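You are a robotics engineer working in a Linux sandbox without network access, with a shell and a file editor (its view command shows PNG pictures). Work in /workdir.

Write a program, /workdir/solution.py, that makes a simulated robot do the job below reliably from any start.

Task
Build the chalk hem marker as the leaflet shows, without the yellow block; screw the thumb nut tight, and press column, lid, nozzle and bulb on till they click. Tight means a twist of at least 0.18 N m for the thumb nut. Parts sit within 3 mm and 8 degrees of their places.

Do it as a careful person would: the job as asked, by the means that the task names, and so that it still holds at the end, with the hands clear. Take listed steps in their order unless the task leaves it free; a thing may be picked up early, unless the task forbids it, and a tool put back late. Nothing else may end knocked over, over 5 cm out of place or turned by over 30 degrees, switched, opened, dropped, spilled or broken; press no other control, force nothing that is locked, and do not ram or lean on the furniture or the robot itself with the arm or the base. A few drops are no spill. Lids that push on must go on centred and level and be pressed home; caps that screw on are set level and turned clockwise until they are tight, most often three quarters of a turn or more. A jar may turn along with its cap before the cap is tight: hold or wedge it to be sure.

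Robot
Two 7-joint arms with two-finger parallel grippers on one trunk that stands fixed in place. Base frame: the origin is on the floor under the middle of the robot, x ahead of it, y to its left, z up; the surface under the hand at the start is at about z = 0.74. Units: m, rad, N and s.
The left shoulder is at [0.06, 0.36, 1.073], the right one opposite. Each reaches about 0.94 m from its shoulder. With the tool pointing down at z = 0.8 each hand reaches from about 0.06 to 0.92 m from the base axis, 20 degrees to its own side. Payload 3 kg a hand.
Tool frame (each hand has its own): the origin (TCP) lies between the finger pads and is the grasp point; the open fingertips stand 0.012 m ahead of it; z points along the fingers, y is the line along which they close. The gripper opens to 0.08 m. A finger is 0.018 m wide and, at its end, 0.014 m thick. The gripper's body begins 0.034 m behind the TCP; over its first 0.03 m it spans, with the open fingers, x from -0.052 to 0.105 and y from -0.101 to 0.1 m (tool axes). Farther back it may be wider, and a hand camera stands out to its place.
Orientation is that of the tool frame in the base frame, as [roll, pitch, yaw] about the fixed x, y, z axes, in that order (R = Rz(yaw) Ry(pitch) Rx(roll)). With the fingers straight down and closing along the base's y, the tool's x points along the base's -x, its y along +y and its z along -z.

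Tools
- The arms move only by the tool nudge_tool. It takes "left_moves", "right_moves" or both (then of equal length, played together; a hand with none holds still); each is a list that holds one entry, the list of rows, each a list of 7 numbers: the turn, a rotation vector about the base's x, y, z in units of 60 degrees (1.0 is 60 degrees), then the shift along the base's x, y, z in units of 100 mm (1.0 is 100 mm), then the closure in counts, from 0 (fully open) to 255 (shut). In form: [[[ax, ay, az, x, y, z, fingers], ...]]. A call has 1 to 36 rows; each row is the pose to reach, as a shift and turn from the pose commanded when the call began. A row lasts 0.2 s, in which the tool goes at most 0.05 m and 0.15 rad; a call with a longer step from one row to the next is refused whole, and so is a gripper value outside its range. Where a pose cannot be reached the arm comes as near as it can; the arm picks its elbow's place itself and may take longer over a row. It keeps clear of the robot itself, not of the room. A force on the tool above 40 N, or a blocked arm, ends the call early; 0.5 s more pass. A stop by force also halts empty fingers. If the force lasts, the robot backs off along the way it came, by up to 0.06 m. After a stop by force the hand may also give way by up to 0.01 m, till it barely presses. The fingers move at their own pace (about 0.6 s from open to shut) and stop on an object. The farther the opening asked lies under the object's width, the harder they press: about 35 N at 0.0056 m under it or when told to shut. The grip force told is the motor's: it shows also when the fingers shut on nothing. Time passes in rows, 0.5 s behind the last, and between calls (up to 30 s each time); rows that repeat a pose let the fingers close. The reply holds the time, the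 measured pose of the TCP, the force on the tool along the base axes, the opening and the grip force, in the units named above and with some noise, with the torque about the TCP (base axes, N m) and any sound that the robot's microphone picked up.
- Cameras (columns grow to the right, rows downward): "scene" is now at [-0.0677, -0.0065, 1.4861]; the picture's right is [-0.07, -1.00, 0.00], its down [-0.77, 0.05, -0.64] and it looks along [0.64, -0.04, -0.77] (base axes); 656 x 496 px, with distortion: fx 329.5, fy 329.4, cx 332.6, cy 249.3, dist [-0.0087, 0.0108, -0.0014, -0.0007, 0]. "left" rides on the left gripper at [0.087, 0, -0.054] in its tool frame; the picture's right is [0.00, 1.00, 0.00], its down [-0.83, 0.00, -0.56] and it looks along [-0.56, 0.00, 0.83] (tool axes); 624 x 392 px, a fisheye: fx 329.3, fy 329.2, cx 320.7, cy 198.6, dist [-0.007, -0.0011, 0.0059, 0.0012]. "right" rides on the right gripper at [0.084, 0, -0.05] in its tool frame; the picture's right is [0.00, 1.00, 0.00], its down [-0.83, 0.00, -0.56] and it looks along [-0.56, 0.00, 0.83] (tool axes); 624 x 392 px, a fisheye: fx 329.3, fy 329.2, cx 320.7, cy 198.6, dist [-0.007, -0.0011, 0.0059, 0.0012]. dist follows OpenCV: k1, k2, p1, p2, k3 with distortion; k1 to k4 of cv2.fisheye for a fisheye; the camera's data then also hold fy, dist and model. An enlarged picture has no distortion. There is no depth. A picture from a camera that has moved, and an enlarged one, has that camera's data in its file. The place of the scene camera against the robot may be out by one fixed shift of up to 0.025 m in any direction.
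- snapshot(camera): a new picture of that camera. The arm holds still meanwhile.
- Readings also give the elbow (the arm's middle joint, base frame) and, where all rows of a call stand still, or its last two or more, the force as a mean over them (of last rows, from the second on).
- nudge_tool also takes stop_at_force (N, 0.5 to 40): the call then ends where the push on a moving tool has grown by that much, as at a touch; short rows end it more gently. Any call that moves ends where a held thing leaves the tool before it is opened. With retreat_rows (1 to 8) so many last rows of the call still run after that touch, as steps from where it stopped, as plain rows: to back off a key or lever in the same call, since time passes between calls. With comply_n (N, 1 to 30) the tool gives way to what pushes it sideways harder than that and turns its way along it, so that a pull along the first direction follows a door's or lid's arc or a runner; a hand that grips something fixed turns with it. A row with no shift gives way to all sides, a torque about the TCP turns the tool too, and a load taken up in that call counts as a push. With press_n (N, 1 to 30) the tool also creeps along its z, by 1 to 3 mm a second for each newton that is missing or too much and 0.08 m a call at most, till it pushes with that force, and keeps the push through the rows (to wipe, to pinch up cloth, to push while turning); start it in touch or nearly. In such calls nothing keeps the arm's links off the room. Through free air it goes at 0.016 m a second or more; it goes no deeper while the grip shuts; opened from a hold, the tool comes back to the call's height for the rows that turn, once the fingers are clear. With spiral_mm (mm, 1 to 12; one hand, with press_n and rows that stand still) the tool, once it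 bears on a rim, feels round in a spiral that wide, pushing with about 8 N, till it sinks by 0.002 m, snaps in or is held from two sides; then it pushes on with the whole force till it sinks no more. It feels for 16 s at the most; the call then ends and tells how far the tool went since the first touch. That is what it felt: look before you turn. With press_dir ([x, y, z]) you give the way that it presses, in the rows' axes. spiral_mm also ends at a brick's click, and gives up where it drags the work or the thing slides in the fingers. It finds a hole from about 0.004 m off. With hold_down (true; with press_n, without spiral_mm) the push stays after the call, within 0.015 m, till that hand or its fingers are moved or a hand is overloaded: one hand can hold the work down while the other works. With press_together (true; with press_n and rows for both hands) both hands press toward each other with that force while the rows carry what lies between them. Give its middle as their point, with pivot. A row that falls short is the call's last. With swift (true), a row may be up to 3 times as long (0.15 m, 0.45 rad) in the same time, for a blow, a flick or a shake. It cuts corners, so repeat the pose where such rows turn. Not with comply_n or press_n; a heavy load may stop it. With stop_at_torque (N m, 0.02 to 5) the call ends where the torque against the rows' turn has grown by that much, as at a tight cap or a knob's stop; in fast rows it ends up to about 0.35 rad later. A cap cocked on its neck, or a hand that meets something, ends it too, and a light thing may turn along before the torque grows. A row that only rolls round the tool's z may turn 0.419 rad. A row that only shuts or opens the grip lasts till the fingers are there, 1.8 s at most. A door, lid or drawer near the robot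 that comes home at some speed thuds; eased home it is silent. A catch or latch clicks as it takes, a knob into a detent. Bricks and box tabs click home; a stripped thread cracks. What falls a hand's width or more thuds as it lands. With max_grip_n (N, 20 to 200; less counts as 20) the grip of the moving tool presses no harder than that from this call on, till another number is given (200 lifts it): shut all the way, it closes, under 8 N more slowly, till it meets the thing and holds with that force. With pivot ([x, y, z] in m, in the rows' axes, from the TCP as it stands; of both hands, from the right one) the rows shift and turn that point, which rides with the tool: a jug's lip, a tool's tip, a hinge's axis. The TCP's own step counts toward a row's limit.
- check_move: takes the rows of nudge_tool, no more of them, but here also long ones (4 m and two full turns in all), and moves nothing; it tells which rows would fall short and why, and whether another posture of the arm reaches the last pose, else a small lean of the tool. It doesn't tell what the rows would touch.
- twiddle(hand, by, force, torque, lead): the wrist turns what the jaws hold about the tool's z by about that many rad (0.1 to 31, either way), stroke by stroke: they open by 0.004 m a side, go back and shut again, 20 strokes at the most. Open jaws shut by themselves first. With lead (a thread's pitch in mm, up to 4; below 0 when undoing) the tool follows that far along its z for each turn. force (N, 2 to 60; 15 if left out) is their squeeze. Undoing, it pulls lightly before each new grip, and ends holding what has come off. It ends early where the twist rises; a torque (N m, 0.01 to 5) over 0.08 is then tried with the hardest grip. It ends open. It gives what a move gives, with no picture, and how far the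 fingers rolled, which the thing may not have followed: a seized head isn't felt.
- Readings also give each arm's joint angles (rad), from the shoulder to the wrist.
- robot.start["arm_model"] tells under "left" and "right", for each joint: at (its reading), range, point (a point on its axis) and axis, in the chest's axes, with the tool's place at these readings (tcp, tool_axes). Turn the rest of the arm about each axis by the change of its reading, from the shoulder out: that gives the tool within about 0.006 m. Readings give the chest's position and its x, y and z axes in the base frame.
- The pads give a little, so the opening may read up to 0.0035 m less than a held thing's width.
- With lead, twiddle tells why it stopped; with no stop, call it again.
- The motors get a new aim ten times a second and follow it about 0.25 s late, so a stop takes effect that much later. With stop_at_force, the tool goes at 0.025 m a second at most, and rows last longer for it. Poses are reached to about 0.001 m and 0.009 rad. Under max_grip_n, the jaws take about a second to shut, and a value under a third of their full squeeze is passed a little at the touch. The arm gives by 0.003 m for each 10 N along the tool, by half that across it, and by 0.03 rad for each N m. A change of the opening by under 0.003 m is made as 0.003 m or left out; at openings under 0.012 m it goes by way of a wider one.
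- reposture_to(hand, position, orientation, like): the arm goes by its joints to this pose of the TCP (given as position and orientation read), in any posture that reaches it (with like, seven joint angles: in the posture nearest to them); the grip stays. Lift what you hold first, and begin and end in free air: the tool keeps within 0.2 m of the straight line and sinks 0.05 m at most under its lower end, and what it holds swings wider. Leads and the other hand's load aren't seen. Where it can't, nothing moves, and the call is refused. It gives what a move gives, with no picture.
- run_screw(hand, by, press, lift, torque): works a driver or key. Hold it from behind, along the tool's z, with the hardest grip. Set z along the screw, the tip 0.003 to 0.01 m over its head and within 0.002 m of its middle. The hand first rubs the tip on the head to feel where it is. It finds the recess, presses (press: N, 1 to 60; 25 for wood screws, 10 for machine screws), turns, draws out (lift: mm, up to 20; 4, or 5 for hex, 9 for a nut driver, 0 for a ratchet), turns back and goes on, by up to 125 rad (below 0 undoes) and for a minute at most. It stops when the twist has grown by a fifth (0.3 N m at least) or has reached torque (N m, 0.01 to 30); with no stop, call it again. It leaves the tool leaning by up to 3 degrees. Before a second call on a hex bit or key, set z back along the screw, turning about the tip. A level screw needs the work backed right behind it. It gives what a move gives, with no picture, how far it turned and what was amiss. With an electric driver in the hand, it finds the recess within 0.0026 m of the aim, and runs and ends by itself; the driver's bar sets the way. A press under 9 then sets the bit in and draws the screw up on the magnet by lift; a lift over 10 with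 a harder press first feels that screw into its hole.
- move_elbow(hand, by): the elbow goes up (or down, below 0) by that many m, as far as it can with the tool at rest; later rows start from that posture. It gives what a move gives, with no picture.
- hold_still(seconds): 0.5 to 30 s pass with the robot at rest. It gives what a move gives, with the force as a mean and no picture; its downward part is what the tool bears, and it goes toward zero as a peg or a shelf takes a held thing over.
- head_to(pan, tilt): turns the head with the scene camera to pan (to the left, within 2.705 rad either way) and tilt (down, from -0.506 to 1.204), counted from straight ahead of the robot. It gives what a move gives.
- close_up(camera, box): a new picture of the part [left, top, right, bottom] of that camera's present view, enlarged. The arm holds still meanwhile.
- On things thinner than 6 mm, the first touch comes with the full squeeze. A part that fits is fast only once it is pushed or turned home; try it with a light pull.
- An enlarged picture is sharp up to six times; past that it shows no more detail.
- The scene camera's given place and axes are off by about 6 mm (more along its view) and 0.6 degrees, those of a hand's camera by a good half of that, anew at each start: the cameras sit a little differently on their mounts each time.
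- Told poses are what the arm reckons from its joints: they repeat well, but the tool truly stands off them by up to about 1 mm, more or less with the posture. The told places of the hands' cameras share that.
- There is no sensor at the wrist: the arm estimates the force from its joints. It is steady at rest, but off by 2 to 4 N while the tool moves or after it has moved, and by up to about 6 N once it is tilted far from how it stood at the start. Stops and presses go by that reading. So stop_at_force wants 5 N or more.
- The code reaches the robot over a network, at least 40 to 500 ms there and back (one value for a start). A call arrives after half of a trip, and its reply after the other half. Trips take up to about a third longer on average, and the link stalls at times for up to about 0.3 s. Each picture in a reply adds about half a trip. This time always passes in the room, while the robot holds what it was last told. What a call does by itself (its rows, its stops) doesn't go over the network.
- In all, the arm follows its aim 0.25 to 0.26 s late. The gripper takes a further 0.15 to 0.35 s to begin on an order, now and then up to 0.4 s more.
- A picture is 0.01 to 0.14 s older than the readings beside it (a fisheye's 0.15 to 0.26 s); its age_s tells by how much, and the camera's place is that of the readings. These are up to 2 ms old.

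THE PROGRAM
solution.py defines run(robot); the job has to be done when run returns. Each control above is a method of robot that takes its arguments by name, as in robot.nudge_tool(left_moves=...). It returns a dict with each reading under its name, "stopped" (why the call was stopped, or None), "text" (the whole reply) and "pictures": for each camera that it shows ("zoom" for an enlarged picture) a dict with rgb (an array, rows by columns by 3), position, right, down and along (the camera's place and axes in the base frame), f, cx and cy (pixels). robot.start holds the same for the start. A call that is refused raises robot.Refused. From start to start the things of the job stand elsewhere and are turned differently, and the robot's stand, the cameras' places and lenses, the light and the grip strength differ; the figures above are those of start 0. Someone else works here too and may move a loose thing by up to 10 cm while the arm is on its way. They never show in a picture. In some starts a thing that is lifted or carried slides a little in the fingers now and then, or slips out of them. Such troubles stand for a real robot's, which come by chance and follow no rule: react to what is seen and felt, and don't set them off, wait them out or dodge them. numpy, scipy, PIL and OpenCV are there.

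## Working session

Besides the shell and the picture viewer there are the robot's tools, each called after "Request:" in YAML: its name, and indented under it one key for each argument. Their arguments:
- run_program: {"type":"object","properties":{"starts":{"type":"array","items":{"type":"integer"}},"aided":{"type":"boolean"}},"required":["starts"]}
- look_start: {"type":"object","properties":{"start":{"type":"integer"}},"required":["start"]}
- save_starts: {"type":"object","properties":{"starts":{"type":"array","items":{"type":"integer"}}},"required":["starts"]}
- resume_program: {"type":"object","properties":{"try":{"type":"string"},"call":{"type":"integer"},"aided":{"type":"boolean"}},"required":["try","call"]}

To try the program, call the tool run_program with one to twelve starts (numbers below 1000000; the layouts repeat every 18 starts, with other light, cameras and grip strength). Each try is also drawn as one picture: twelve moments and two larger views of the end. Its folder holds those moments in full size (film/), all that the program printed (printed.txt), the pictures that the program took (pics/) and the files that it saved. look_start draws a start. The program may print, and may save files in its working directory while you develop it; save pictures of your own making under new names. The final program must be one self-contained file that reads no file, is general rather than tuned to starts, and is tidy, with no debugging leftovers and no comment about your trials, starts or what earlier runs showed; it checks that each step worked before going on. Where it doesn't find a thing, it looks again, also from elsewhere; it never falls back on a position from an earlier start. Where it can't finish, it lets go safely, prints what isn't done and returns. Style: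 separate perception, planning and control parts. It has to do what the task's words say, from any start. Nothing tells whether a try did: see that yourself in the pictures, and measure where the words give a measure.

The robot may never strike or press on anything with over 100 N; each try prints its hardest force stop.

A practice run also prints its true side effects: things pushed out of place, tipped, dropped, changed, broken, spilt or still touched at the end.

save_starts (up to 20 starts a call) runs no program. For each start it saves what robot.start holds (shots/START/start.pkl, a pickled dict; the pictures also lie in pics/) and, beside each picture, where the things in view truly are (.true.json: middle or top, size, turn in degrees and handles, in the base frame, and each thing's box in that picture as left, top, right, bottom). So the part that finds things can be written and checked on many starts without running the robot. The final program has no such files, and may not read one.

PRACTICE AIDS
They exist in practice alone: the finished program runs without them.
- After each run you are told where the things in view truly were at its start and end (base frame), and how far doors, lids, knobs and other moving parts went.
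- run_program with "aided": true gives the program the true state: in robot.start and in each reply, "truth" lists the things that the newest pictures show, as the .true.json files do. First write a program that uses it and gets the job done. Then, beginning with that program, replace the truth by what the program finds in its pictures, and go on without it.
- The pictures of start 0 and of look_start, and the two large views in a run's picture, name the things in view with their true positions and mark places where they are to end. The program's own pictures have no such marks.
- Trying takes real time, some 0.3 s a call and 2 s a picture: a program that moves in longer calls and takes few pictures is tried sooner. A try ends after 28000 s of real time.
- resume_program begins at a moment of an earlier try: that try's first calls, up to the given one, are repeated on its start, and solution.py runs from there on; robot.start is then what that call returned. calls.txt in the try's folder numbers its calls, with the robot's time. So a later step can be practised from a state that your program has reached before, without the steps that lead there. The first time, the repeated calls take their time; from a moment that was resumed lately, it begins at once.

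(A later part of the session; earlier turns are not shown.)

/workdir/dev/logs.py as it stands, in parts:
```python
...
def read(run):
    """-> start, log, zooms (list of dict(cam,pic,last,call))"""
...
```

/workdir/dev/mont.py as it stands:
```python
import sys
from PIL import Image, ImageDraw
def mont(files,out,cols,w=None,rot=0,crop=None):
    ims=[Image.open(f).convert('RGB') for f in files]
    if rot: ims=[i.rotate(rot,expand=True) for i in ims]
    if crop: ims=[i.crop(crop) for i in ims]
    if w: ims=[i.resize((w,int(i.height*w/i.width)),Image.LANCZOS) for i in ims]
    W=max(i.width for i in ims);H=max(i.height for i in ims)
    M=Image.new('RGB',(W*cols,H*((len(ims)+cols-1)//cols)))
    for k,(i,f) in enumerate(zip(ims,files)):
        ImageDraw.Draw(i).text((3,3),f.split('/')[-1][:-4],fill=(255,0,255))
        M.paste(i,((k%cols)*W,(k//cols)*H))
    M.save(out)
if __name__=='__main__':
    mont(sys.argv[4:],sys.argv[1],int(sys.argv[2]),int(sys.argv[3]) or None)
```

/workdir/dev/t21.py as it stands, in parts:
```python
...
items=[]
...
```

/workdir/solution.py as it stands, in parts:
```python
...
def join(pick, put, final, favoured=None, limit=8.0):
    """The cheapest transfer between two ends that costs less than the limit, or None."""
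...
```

Request:
run_program:
  starts: [120,121,122,123,124,125,126,127,134,136]

```text
start 120: the program ran to its end; ended at 955 s after 438 calls; force stops 0; side effects: none; picture: runs/035_start120/film.png
truly, at the start (base frame, m): hem marker base middle [0.537, -0.036, 0.763], turned -88.0 degrees; blue gauge block middle [0.357, 0.218, 0.763], turned 162.0 degrees; red gauge block middle [0.43, 0.209, 0.756], turned -98.0 degrees; marker carriage middle [0.406, 0.11, 0.764], turned 177.0 degrees; top sleeve middle [0.568, 0.161, 0.76], turned -64.0 degrees; chalk jar middle [0.356, -0.09, 0.77], turned -13.0 degrees; chalk sieve middle [0.477, -0.243, 0.755], turned 72.0 degrees; feed pipe middle [0.355, -0.283, 0.759], turned -174.0 degrees; scale column middle [0.582, 0.116, 0.811], turned -88.0 degrees; thumb nut middle [0.549, 0.289, 0.754], turned 107.0 degrees; jar lid middle [0.383, -0.371, 0.756], turned 1.0 degrees; fan nozzle middle [0.597, -0.368, 0.76], turned -176.0 degrees; puffer bulb middle [0.625, -0.12, 0.766], turned 129.0 degrees; yellow gauge block middle [0.579, 0.206, 0.759], turned -78.0 degrees; hem marker work board middle [0.497, -0.037, 0.75], turned -88.0 degrees; hem marker leaflet middle [0.812, 0.065, 0.873], turned -94.0 degrees
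truly, at the end (base frame, m): hem marker base middle [0.536, -0.038, 0.763], turned -93.0 degrees; blue gauge block middle [0.545, -0.086, 0.795], turned -93.0 degrees; red gauge block middle [0.546, -0.086, 0.816], turned -93.0 degrees; marker carriage middle [0.538, -0.04, 0.838], turned -94.0 degrees; top sleeve middle [0.546, -0.087, 0.864], turned 87.0 degrees; chalk jar middle [0.552, -0.043, 0.849], turned -122.0 degrees; chalk sieve middle [0.553, -0.044, 0.86], turned -13.0 degrees; feed pipe middle [0.533, -0.042, 0.879], turned 86.0 degrees; scale column middle [0.545, -0.087, 0.826], turned 177.0 degrees; thumb nut middle [0.545, -0.087, 0.88], turned -93.0 degrees; jar lid middle [0.552, -0.043, 0.87], turned 178.0 degrees; fan nozzle middle [0.499, -0.04, 0.852], turned -93.0 degrees; puffer bulb middle [0.555, 0.005, 0.856], turned 82.0 degrees; yellow gauge block middle [0.579, 0.206, 0.759], turned -78.0 degrees
Looking again: the part slipped out of the left hand.
Looking again: the part slipped out of the left hand.
Looking again: the part slipped out of the right hand.
The hem marker is built.

start 121: the program ran to its end; ended at 786 s after 381 calls; force stops 0; side effects: none; picture: runs/035_start121/film.png
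truly, at the start (base frame, m): hem marker base middle [0.69, 0.117, 0.763], turned -89.0 degrees; blue gauge block middle [0.724, 0.478, 0.763], turned 79.0 degrees; red gauge block middle [0.508, 0.385, 0.756], turned -61.0 degrees; marker carriage middle [0.554, 0.107, 0.764], turned -164.0 degrees; top sleeve middle [0.535, 0.2, 0.76], turned 15.0 degrees; chalk jar middle [0.8, 0.05, 0.77], turned 42.0 degrees; chalk sieve middle [0.518, -0.222, 0.755], turned 58.0 degrees; feed pipe middle [0.802, -0.123, 0.759], turned -171.0 degrees; scale column middle [0.737, 0.268, 0.811], turned -89.0 degrees; thumb nut middle [0.59, 0.324, 0.754], turned -147.0 degrees; jar lid middle [0.751, -0.202, 0.756], turned -165.0 degrees; fan nozzle middle [0.6, -0.174, 0.76], turned 133.0 degrees; puffer bulb middle [0.609, -0.061, 0.766], turned -105.0 degrees; yellow gauge block middle [0.734, 0.358, 0.759], turned -79.0 degrees; hem marker work board middle [0.65, 0.116, 0.75], turned -89.0 degrees; hem marker leaflet middle [0.985, 0.179, 0.873], turned -87.0 degrees
truly, at the end (base frame, m): hem marker base middle [0.686, 0.112, 0.763], turned -91.0 degrees; blue gauge block middle [0.697, 0.063, 0.795], turned -91.0 degrees; red gauge block middle [0.697, 0.064, 0.816], turned 179.0 degrees; marker carriage middle [0.688, 0.11, 0.838], turned -92.0 degrees; top sleeve middle [0.697, 0.063, 0.864], turned -91.0 degrees; chalk jar middle [0.703, 0.107, 0.849], turned -52.0 degrees; feed pipe middle [0.683, 0.108, 0.879], turned -92.0 degrees; scale column middle [0.697, 0.064, 0.826], turned 179.0 degrees; thumb nut middle [0.697, 0.064, 0.88], turned 81.0 degrees; jar lid middle [0.703, 0.107, 0.87], turned 132.0 degrees; fan nozzle middle [0.649, 0.109, 0.853],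 turned -92.0 degrees; puffer bulb middle [0.704, 0.155, 0.856], turned 88.0 degrees; yellow gauge block middle [0.734, 0.359, 0.759], turned -79.0 degrees; hem marker work board middle [0.651, 0.116, 0.75], turned -89.0 degrees
The hem marker is built.

start 122: the program ran to its end; ended at 805 s after 383 calls; force stops 0; side effects: none; picture: runs/035_start122/film.png
truly, at the start (base frame, m): hem marker base middle [0.537, -0.012, 0.763], turned -90.0 degrees; blue gauge block middle [0.547, 0.277, 0.763], turned 144.0 degrees; red gauge block middle [0.479, 0.329, 0.756], turned -178.0 degrees; marker carriage middle [0.349, 0.034, 0.764], turned 80.0 degrees; top sleeve middle [0.635, 0.075, 0.76], turned -82.0 degrees; chalk jar middle [0.348, -0.135, 0.77], turned -32.0 degrees; chalk sieve middle [0.459, -0.429, 0.75], turned 2.0 degrees; feed pipe middle [0.379, -0.353, 0.759], turned -64.0 degrees; scale column middle [0.587, 0.138, 0.811], turned -90.0 degrees; thumb nut middle [0.447, 0.196, 0.754], turned -178.0 degrees; jar lid middle [0.425, -0.263, 0.756], turned -166.0 degrees; fan nozzle middle [0.661, -0.298, 0.758], turned 0.0 degrees; puffer bulb middle [0.466, -0.132, 0.766], turned 176.0 degrees; yellow gauge block middle [0.586, 0.228, 0.759], turned -80.0 degrees; hem marker work board middle [0.497, -0.013, 0.75], turned -90.0 degrees; hem marker leaflet middle [0.85, -0.082, 0.873], turned -82.0 degrees
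truly, at the end (base frame, m): hem marker base middle [0.537, -0.014, 0.763], turned -88.0 degrees; blue gauge block middle [0.551, -0.061, 0.795], turned 1.0 degrees; red gauge block middle [0.55, -0.061, 0.816], turned -179.0 degrees; marker carriage middle [0.539, -0.016, 0.838], turned -89.0 degrees; top sleeve middle [0.551, -0.062, 0.864], turned 2.0 degrees; chalk jar middle [0.554, -0.017, 0.849], turned 14.0 degrees; feed pipe middle [0.535, -0.018, 0.879], turned 92.0 degrees; scale column middle [0.551, -0.062, 0.826], turned -178.0 degrees; thumb nut middle [0.551, -0.061, 0.88], turned -7.0 degrees; jar lid middle [0.554, -0.017, 0.87], turned 126.0 degrees; fan nozzle middle [0.501, -0.019, 0.853], turned -89.0 degrees; puffer bulb middle [0.552, 0.03, 0.856], turned 125.0 degrees; yellow gauge block middle [0.587, 0.228, 0.759], turned -80.0 degrees
The hem marker is built.

start 123: the program ran to its end; ended at 815 s after 382 calls; force stops 0; side effects: none; picture: runs/035_start123/film.png
truly, at the start (base frame, m): hem marker base middle [0.54, -0.048, 0.763], turned -88.0 degrees; blue gauge block middle [0.478, 0.262, 0.763], turned 135.0 degrees; red gauge block middle [0.32, 0.222, 0.752], turned -176.0 degrees; marker carriage middle [0.374, -0.037, 0.764], turned -14.0 degrees; top sleeve middle [0.326, 0.053, 0.757], turned 138.0 degrees; chalk jar middle [0.413, 0.079, 0.77], turned -24.0 degrees; chalk sieve middle [0.495, -0.421, 0.755], turned 137.0 degrees; feed pipe middle [0.588, -0.367, 0.759], turned 87.0 degrees; scale column middle [0.585, 0.103, 0.811], turned -88.0 degrees; thumb nut middle [0.606, 0.258, 0.754], turned 143.0 degrees; jar lid middle [0.516, -0.29, 0.756], turned 162.0 degrees; fan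 nozzle middle [0.413, -0.301, 0.76], turned 93.0 degrees; puffer bulb middle [0.377, -0.169, 0.766], turned -152.0 degrees; yellow gauge block middle [0.582, 0.193, 0.759], turned -78.0 degrees; hem marker work board middle [0.5, -0.05, 0.75], turned -88.0 degrees
truly, at the end (base frame, m): hem marker base middle [0.541, -0.05, 0.763], turned -90.0 degrees; blue gauge block middle [0.553, -0.098, 0.795], turned 0.0 degrees; red gauge block middle [0.553, -0.098, 0.816], turned -90.0 degrees; marker carriage middle [0.543, -0.052, 0.838], turned -90.0 degrees; top sleeve middle [0.553, -0.099, 0.864], turned 90.0 degrees; chalk jar middle [0.558, -0.054, 0.849], turned -39.0 degrees; chalk sieve middle [0.559, -0.055, 0.86], turned -135.0 degrees; feed pipe middle [0.538, -0.054, 0.879], turned 89.0 degrees; scale column middle [0.553, -0.098, 0.826], turned -180.0 degrees; thumb nut middle [0.553, -0.098, 0.88], turned -66.0 degrees; jar lid middle [0.558, -0.054, 0.87], turned 74.0 degrees; fan nozzle middle [0.504, -0.054, 0.853], turned -90.0 degrees; puffer bulb middle [0.558, -0.006, 0.856], turned 157.0 degrees; yellow gauge block middle [0.582, 0.193, 0.759], turned -78.0 degrees
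The hem marker is built.

start 124: the program ran to its end; ended at 855 s after 388 calls; force stops 0; side effects: none; picture: runs/035_start124/film.png
truly, at the start (base frame, m): hem marker base middle [0.729, -0.052, 0.763], turned -90.0 degrees; blue gauge block middle [0.834, 0.183, 0.763], turned -124.0 degrees; red gauge block middle [0.64, 0.241, 0.756], turned 128.0 degrees; marker carriage middle [0.593, -0.099, 0.764], turned 71.0 degrees; top sleeve middle [0.577, 0.114, 0.76], turned -44.0 degrees; chalk jar middle [0.533, -0.218, 0.77], turned 162.0 degrees; chalk sieve middle [0.574, -0.333, 0.755], turned -137.0 degrees; feed pipe middle [0.688, -0.27, 0.759], turned -175.0 degrees; scale column middle [0.78, 0.098, 0.811], turned -90.0 degrees; thumb nut middle [0.537, 0.245, 0.754], turned 7.0 degrees; jar lid middle [0.703, -0.368, 0.756], turned -82.0 degrees; fan nozzle middle [0.775, -0.425, 0.76], turned 72.0 degrees; puffer bulb middle [0.827, -0.165, 0.766], turned 70.0 degrees; yellow gauge block middle [0.78, 0.188, 0.759], turned -80.0 degrees; hem marker work board middle [0.689, -0.052, 0.75], turned -90.0 degrees
truly, at the end (base frame, m): hem marker base middle [0.729, -0.052, 0.763], turned -90.0 degrees; blue gauge block middle [0.741, -0.099, 0.795], turned -91.0 degrees; red gauge block middle [0.741, -0.1, 0.816], turned -2.0 degrees; marker carriage middle [0.731, -0.054, 0.838], turned -90.0 degrees; top sleeve middle [0.741, -0.1, 0.864], turned -90.0 degrees; chalk jar middle [0.747, -0.056, 0.849], turned -93.0 degrees; chalk sieve middle [0.747, -0.055, 0.86], turned 161.0 degrees; feed pipe middle [0.727, -0.056, 0.879], turned -90.0 degrees; scale column middle [0.741, -0.1, 0.826], turned -90.0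 degrees; thumb nut middle [0.741, -0.1, 0.88], turned -77.0 degrees; jar lid middle [0.747, -0.056, 0.87], turned -170.0 degrees; fan nozzle middle [0.692, -0.056, 0.853], turned -90.0 degrees; puffer bulb middle [0.746, -0.008, 0.856], turned 110.0 degrees; yellow gauge block middle [0.78, 0.188, 0.759], turned -80.0 degrees
Looking again: the part slipped out of the left hand.
The hem marker is built.

start 125: the program ran to its end; ended at 823 s after 399 calls; force stops 0; side effects: none; picture: runs/035_start125/film.png
truly, at the start (base frame, m): hem marker base middle [0.585, -0.04, 0.763], turned -90.0 degrees; blue gauge block middle [0.551, 0.276, 0.763], turned -9.0 degrees; red gauge block middle [0.555, 0.231, 0.756], turned -102.0 degrees; marker carriage middle [0.445, -0.084, 0.764], turned -113.0 degrees; top sleeve middle [0.442, 0.129, 0.76], turned -36.0 degrees; chalk jar middle [0.741, -0.2, 0.756], turned 91.0 degrees; chalk sieve middle [0.669, -0.386, 0.755], turned 107.0 degrees; feed pipe middle [0.573, -0.258, 0.759], turned -171.0 degrees; scale column middle [0.635, 0.11, 0.811], turned -90.0 degrees; thumb nut middle [0.443, 0.181, 0.754], turned -47.0 degrees; jar lid middle [0.53, -0.311, 0.756], turned -77.0 degrees; fan nozzle middle [0.558, -0.407, 0.76], turned 13.0 degrees; puffer bulb middle [0.688, 0.063, 0.766], turned -163.0 degrees; yellow gauge block middle [0.635, 0.2, 0.759], turned -80.0 degrees; hem marker work board middle [0.545, -0.04, 0.75], turned -90.0 degrees
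truly, at the end (base frame, m): hem marker base middle [0.582, -0.042, 0.763], turned -85.0 degrees; blue gauge block middle [0.597, -0.089, 0.795], turned 5.0 degrees; red gauge block middle [0.598, -0.089, 0.816], turned -86.0 degrees; marker carriage middle [0.584, -0.044, 0.838], turned -86.0 degrees; top sleeve middle [0.598, -0.09, 0.864], turned -86.0 degrees; chalk jar middle [0.6, -0.045, 0.849], turned 17.0 degrees; chalk sieve middle [0.599, -0.045, 0.86], turned 35.0 degrees; feed pipe middle [0.579, -0.046, 0.879], turned -85.0 degrees; scale column middle [0.598, -0.089, 0.826], turned -175.0 degrees; thumb nut middle [0.598, -0.089, 0.88], turned 153.0 degrees; jar lid middle [0.6, -0.045, 0.87], turned -161.0 degrees; fan nozzle middle [0.546, -0.049, 0.853], turned -86.0 degrees; puffer bulb middle [0.595, 0.003, 0.856], turned 83.0 degrees; yellow gauge block middle [0.635, 0.2, 0.759], turned -80.0 degrees
The hem marker is built.

start 126: the program ran to its end; ended at 762 s after 375 calls; force stops 0; side effects: none; picture: runs/035_start126/film.png
truly, at the start (base frame, m): hem marker base middle [0.588, -0.028, 0.763], turned -90.0 degrees; blue gauge block middle [0.426, 0.265, 0.763], turned -176.0 degrees; red gauge block middle [0.635, 0.377, 0.754], turned -15.0 degrees; marker carriage middle [0.436, -0.015, 0.764], turned -43.0 degrees; top sleeve middle [0.685, 0.12, 0.76], turned -51.0 degrees; chalk jar middle [0.408, -0.128, 0.77], turned -161.0 degrees; chalk sieve middle [0.588, -0.304, 0.755], turned -50.0 degrees; feed pipe middle [0.403, -0.282, 0.759], turned 5.0 degrees; scale column middle [0.638, 0.122, 0.811], turned -90.0 degrees; thumb nut middle [0.523, 0.216, 0.754], turned 164.0 degrees; jar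 lid middle [0.422, -0.385, 0.756], turned 82.0 degrees; fan nozzle middle [0.672, -0.38, 0.76], turned 112.0 degrees; puffer bulb middle [0.693, -0.125, 0.766], turned 142.0 degrees; yellow gauge block middle [0.638, 0.212, 0.759], turned -80.0 degrees; hem marker work board middle [0.548, -0.028, 0.75], turned -90.0 degrees; hem marker leaflet middle [0.853, 0.059, 0.873], turned -85.0 degrees
truly, at the end (base frame, m): hem marker base middle [0.586, -0.029, 0.763], turned -92.0 degrees; blue gauge block middle [0.596, -0.077, 0.795], turned 178.0 degrees; red gauge block middle [0.596, -0.077, 0.816], turned 178.0 degrees; marker carriage middle [0.587, -0.031, 0.838], turned -93.0 degrees; top sleeve middle [0.596, -0.078, 0.864], turned -2.0 degrees; chalk jar middle [0.603, -0.034, 0.849], turned -58.0 degrees; chalk sieve middle [0.603, -0.034, 0.86], turned -142.0 degrees; feed pipe middle [0.583, -0.032, 0.879], turned 87.0 degrees; scale column middle [0.596, -0.077, 0.826], turned -2.0 degrees; thumb nut middle [0.596, -0.077, 0.88], turned -49.0 degrees; jar lid middle [0.603, -0.034, 0.87], turned 5.0 degrees; fan nozzle middle [0.549, -0.031, 0.853], turned -92.0 degrees; puffer bulb middle [0.604, 0.014, 0.856], turned 144.0 degrees; yellow gauge block middle [0.638, 0.212, 0.759], turned -80.0 degrees
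The hem marker is built.

start 127: the program ran to its end; ended at 880 s after 416 calls; force stops 0; side effects: none; picture: runs/035_start127/film.png
truly, at the start (base frame, m): hem marker base middle [0.682, 0.056, 0.763], turned -91.0 degrees; blue gauge block middle [0.468, 0.281, 0.758], turned 67.0 degrees; red gauge block middle [0.655, 0.438, 0.756], turned 74.0 degrees; marker carriage middle [0.519, 0.048, 0.764], turned 165.0 degrees; top sleeve middle [0.531, 0.24, 0.76], turned 8.0 degrees; chalk jar middle [0.568, -0.109, 0.77], turned -18.0 degrees; chalk sieve middle [0.719, -0.154, 0.755], turned -79.0 degrees; feed pipe middle [0.73, -0.27, 0.759], turned 29.0 degrees; scale column middle [0.735, 0.204, 0.811], turned -91.0 degrees; thumb nut middle [0.513, 0.419, 0.754], turned 20.0 degrees; jar lid middle [0.568, -0.231, 0.756], turned 179.0 degrees; fan nozzle middle [0.524, -0.28, 0.76], turned -173.0 degrees; puffer bulb middle [0.781, -0.1, 0.766], turned -110.0 degrees; yellow gauge block middle [0.737, 0.294, 0.759], turned -81.0 degrees; hem marker work board middle [0.642, 0.056, 0.75], turned -91.0 degrees
truly, at the end (base frame, m): hem marker base middle [0.681, 0.054, 0.763], turned -91.0 degrees; blue gauge block middle [0.692, 0.005, 0.795], turned -1.0 degrees; red gauge block middle [0.692, 0.005, 0.816], turned -2.0 degrees; marker carriage middle [0.684, 0.051, 0.838], turned -92.0 degrees; top sleeve middle [0.693, 0.005, 0.864], turned -92.0 degrees; chalk jar middle [0.698, 0.048, 0.849], turned 85.0 degrees; chalk sieve middle [0.698, 0.048, 0.86], turned -8.0 degrees; feed pipe middle [0.678, 0.049, 0.879], turned -92.0 degrees; scale column middle [0.692, 0.005, 0.826], turned 179.0 degrees; thumb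 nut middle [0.692, 0.005, 0.88], turned -130.0 degrees; jar lid middle [0.698, 0.048, 0.87], turned -123.0 degrees; fan nozzle middle [0.645, 0.051, 0.852], turned -93.0 degrees; puffer bulb middle [0.699, 0.097, 0.856], turned 149.0 degrees; yellow gauge block middle [0.738, 0.294, 0.759], turned -81.0 degrees
The hem marker is built.

start 134: the program ran to its end; ended at 922 s after 420 calls; force stops 0; side effects: none; picture: runs/035_start134/film.png
truly, at the start (base frame, m): hem marker base middle [0.621, 0.062, 0.763], turned 103.0 degrees; blue gauge block middle [0.501, 0.322, 0.763], turned -2.0 degrees; red gauge block middle [0.737, 0.478, 0.756], turned 61.0 degrees; marker carriage middle [0.499, 0.116, 0.764], turned -90.0 degrees; top sleeve middle [0.438, 0.276, 0.76], turned 136.0 degrees; chalk jar middle [0.773, 0.1, 0.765], turned -174.0 degrees; chalk sieve middle [0.562, -0.217, 0.755], turned 131.0 degrees; feed pipe middle [0.621, -0.183, 0.759], turned -169.0 degrees; scale column middle [0.685, 0.26, 0.811], turned -90.0 degrees; thumb nut middle [0.482, 0.407, 0.754], turned 46.0 degrees; jar lid middle [0.557, -0.277, 0.756], turned 113.0 degrees; fan nozzle middle [0.503, -0.23, 0.76], turned -21.0 degrees; puffer bulb middle [0.771, -0.01, 0.759], turned 69.0 degrees; yellow gauge block middle [0.685, 0.35, 0.759], turned -80.0 degrees; hem marker work board middle [0.595, 0.11, 0.75], turned -90.0 degrees
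truly, at the end (base frame, m): hem marker base middle [0.622, 0.061, 0.763], turned 102.0 degrees; blue gauge block middle [0.6, 0.106, 0.795], turned -168.0 degrees; red gauge block middle [0.599, 0.105, 0.816], turned -78.0 degrees; marker carriage middle [0.62, 0.063, 0.838], turned 102.0 degrees; top sleeve middle [0.6, 0.106, 0.864], turned -78.0 degrees; chalk jar middle [0.604, 0.062, 0.849], turned -115.0 degrees; chalk sieve middle [0.605, 0.063, 0.86], turned 65.0 degrees; feed pipe middle [0.625, 0.066, 0.879], turned -80.0 degrees; scale column middle [0.6, 0.106, 0.826], turned 102.0 degrees; thumb nut middle [0.6, 0.106, 0.88], turned -18.0 degrees; jar lid middle [0.604, 0.062, 0.87], turned -179.0 degrees; fan nozzle middle [0.658, 0.073, 0.853], turned 100.0 degrees; puffer bulb middle [0.615, 0.015, 0.856], turned -132.0 degrees; yellow gauge block middle [0.685, 0.35, 0.759], turned -80.0 degrees; hem marker leaflet middle [0.934, 0.188, 0.873], turned -96.0 degrees
Looking again: the lid is not where it seemed to be.
The hem marker is built.

start 136: the program ran to its end; ended at 857 s after 412 calls; force stops 0; side effects: none; picture: runs/035_start136/film.png
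truly, at the start (base frame, m): hem marker base middle [0.682, 0.047, 0.763], turned -90.0 degrees; blue gauge block middle [0.633, 0.404, 0.763], turned 19.0 degrees; red gauge block middle [0.721, 0.41, 0.756], turned 12.0 degrees; marker carriage middle [0.519, 0.052, 0.764], turned -136.0 degrees; top sleeve middle [0.643, -0.072, 0.76], turned -19.0 degrees; chalk jar middle [0.49, 0.159, 0.77], turned -165.0 degrees; chalk sieve middle [0.673, -0.261, 0.755], turned -10.0 degrees; feed pipe middle [0.504, -0.214, 0.759], turned -66.0 degrees; scale column middle [0.732, 0.197, 0.811], turned -90.0 degrees; thumb nut middle [0.538, 0.333, 0.754], turned 75.0 degrees; jar lid middle [0.799, -0.195, 0.756], turned 36.0 degrees; fan nozzle middle [0.723, -0.295, 0.76], turned 168.0 degrees; puffer bulb middle [0.861, 0.067, 0.757], turned 116.0 degrees; yellow gauge block middle [0.732, 0.287, 0.759], turned -80.0 degrees; hem marker work board middle [0.642, 0.047, 0.75], turned -90.0 degrees
truly, at the end (base frame, m): hem marker base middle [0.68, 0.046, 0.763], turned -92.0 degrees; blue gauge block middle [0.69, -0.002, 0.795], turned -92.0 degrees; red gauge block middle [0.691, -0.002, 0.816], turned -93.0 degrees; marker carriage middle [0.681, 0.044, 0.838], turned -92.0 degrees; top sleeve middle [0.69, -0.003, 0.864], turned -92.0 degrees; chalk jar middle [0.696, 0.042, 0.849], turned 168.0 degrees; chalk sieve middle [0.697, 0.042, 0.86], turned -101.0 degrees; feed pipe middle [0.676, 0.043, 0.879], turned -91.0 degrees; scale column middle [0.69, -0.002, 0.826], turned 178.0 degrees; thumb nut middle [0.69, -0.002, 0.88], turned -58.0 degrees; jar lid middle [0.696, 0.042, 0.87], turned 60.0 degrees; fan nozzle middle [0.643, 0.044, 0.853], turned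 -93.0 degrees; puffer bulb middle [0.698, 0.09, 0.856], turned -28.0 degrees; yellow gauge block middle [0.732, 0.287, 0.759], turned -80.0 degrees
Looking again: the part slipped out of the left hand.
The hem marker is built.
```

```bash
cd /workdir; cmp solution.py final_v3.py && echo same; python3 - <<'EOF'
import numpy as np
N='blue red carriage sleeve jar pipe column nut lid nozzle bulb'.split()
D={120:((536,-38,-93),[(545,-86),(546,-86),(538,-40),(546,-87),(552,-43),(533,-42),(545,-87),(545,-87),(552,-43),(499,-40),(555,5)]),
121:((686,112,-91),[(697,63),(697,64),(688,110),(697,63),(703,107),(683,108),(697,64),(697,64),(703,107),(649,109),(704,155)]),
122:((537,-14,-88),[(551,-61),(550,-61),(539,-16),(551,-62),(554,-17),(535,-18),(551,-62),(551,-61),(554,-17),(501,-19),(552,30)]),
123:((541,-50,-90),[(553,-98),(553,-98),(543,-52),(553,-99),(558,-54),(538,-54),(553,-98),(553,-98),(558,-54),(504,-54),(558,-6)]),
124:((729,-52,-90),[(741,-99),(741,-100),(731,-54),(741,-100),(747,-56),(727,-56),(741,-100),(741,-100),(747,-56),(692,-56),(746,-8)]),
125:((582,-42,-85),[(597,-89),(598,-89),(584,-44),(598,-90),(600,-45),(579,-46),(598,-89),(598,-89),(600,-45),(546,-49),(595,3)]),
126:((586,-29,-92),[(596,-77),(596,-77),(587,-31),(596,-78),(603,-34),(583,-32),(596,-77),(596,-77),(603,-34),(549,-31),(604,14)]),
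127:((681,54,-91),[(692,5),(692,5),(684,51),(693,5),(698,48),(678,49),(692,5),(692,5),(698,48),(645,51),(699,97)]),
134:((622,61,102),[(600,106),(599,105),(620,63),(600,106),(604,62),(625,66),(600,106),(600,106),(604,62),(658,73),(615,15)]),
136:((680,46,-92),[(690,-2),(691,-2),(681,44),(690,-3),(696,42),(676,43),(690,-2),(690,-2),(696,42),(643,44),(698,90)])}
L=[]
for k,((x,y,a),p) in D.items():
    a=np.radians(a); L.append((np.array(p)-(x,y))@np.array([[np.cos(a),-np.sin(a)],[np.sin(a),np.cos(a)]]))
L=np.array(L); m=np.median(L,0)
for n,mm,e in zip(N,m,np.linalg.norm(L-m,axis=2).max(0)): print(n,mm.round(1),'worst %.1f mm'%e)
EOF
grep -n "BASE_PEG\|CUP\b\|NOZZLE_PEG\|BULB_PEG" src/25_parts.py | head -3
python3 - <<'EOF'
import glob,os
for s in (121,122):
    d='/workdir/runs/035_start%d'%s
    print(s,' '.join(os.path.basename(p)[:3] for p in sorted(glob.glob(d+'/pics/*_zoom.png')))[-150:])
EOF
```

```text
same
blue [47.8 11.9] worst 1.1 mm
red [47.8 11.9] worst 1.4 mm
carriage [2. 2.] worst 1.4 mm
sleeve [48.6 12. ] worst 0.9 mm
jar [ 4.3 17.1] worst 1.4 mm
pipe [ 4.  -2.9] worst 1.3 mm
column [48.1 11.8] worst 0.7 mm
nut [48.  11.8] worst 0.8 mm
lid [ 4.3 17.1] worst 1.4 mm
nozzle [  3.8 -36.9] worst 1.0 mm
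bulb [-43.6  16.8] worst 1.0 mm
23:BASE_PEG, CUP, NOZZLE_PEG, BULB_PEG = (48, 12), (-44, 4), (-44, -36), (-92, 4)
34:                  square_peg(7, 1.55, BASE_TOP, 28, BASE_PEG), spacing=4 * MM),
44:                            at=CUP, hollow=True, fillet=0.5),
121 86 294 298 299 307 308 314 316 317 325 326 333 335 338 341 355 362 363 370 373 375 377 384 385 392 394 396 400 409 412 418 420 421 422 423 424 425 426
122 90 292 294 297 305 306 312 315 316 318 319 326 327 335 337 340 344 358 366 367 377 380 388 389 395 398 400 402 409 412 419 421 422 423 424 425 426 427
```

```bash
cd /workdir; R=runs/035_start; python3 dev/mont.py /tmp/m.png 5 260 ${R}121/pics/{314,325,326,333,422}_zoom.png ${R}122/pics/{312,326,327,335,423}_zoom.png ${R}121/pics/{362,363,384,385,421}_zoom.png ${R}122/pics/{366,367,388,389,422}_zoom.png
```

```text
(no output)
```

View /tmp/m.png

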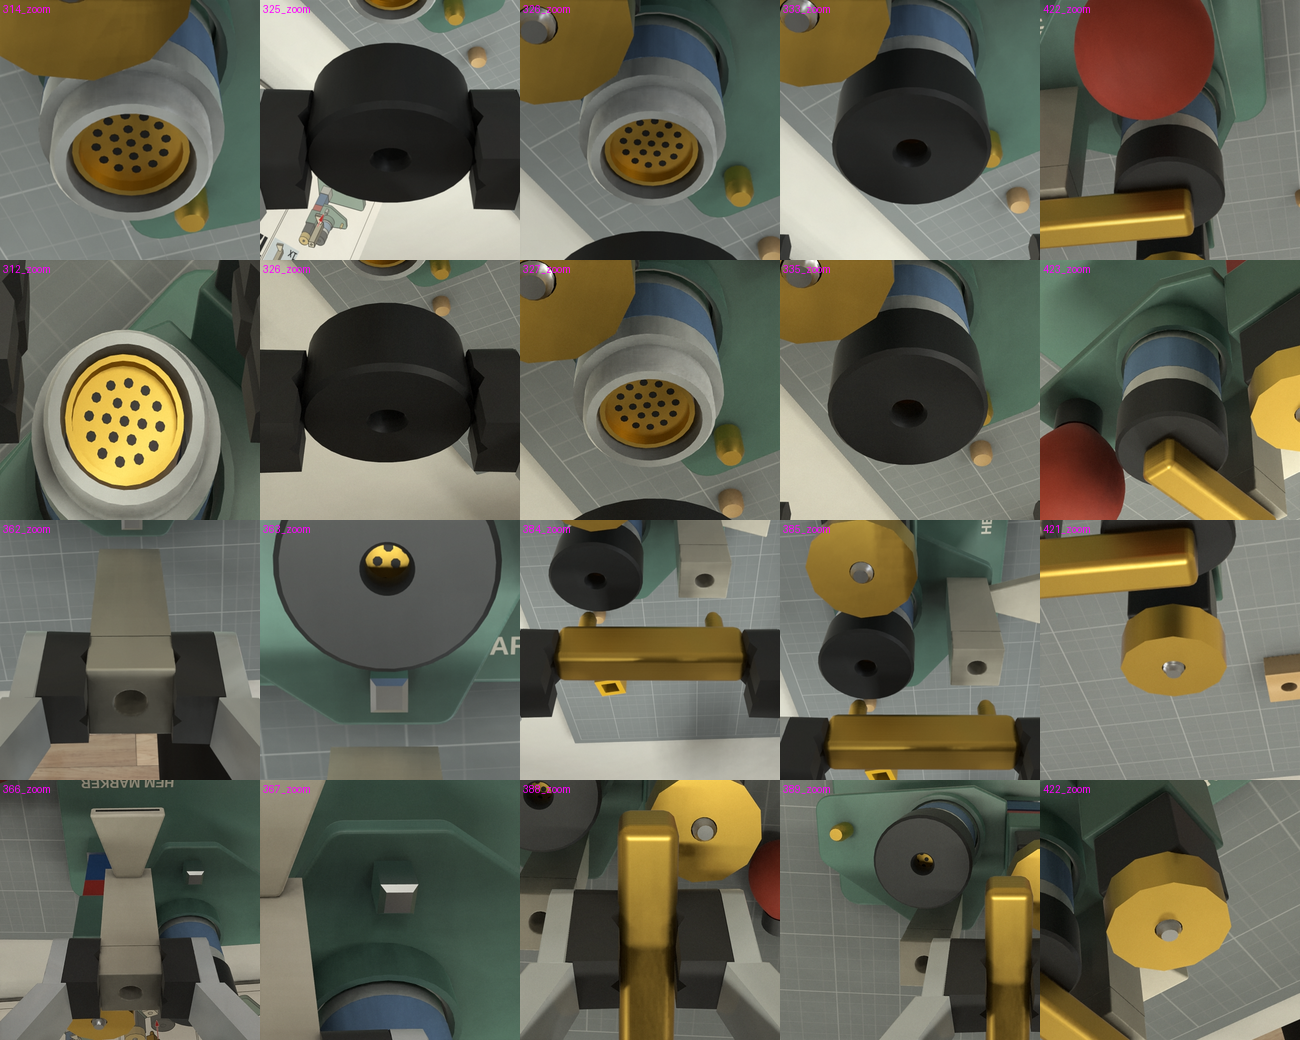

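```bash
cd /workdir && cmp solution.py final_v3.py && echo same && python3 -c "import ast;ast.parse(open('solution.py').read());print('parses')" && wc -l solution.py && echo '--- file access / truth / debug leftovers:' && grep -nE "open\(|pickle|imread|imwrite|\.save\(|np\.load|truth|TODO|DEBUG|debug" solution.py; echo '--- comments naming trials:'; grep -niE "#.*\b(start [0-9]+|run [0-9]+|trial|earlier run)\b" solution.py; echo '--- imports:'; grep -nE "^(import|from) " solution.py
```

```text
same
parses
3013 solution.py
--- file access / truth / debug leftovers:
337:    def in_the_open(self, points):
1507:        above = self.world.in_the_open(carry(pose, box_corners(boxes))).min()
1526:        return (np.minimum(nearest, self.world.in_the_open(balls)) - LIMB_BALLS[:, 2]).min()
1783:        costs[index[world.in_the_open(corners).min(1) < margin]] = np.inf
--- comments naming trials:
--- imports:
9:import copy
10:import functools
11:import itertools
12:from dataclasses import dataclass, replace
14:import cv2
15:import numpy as np
16:from scipy.spatial import ConvexHull, cKDTree
17:from scipy.spatial.transform import Rotation
```

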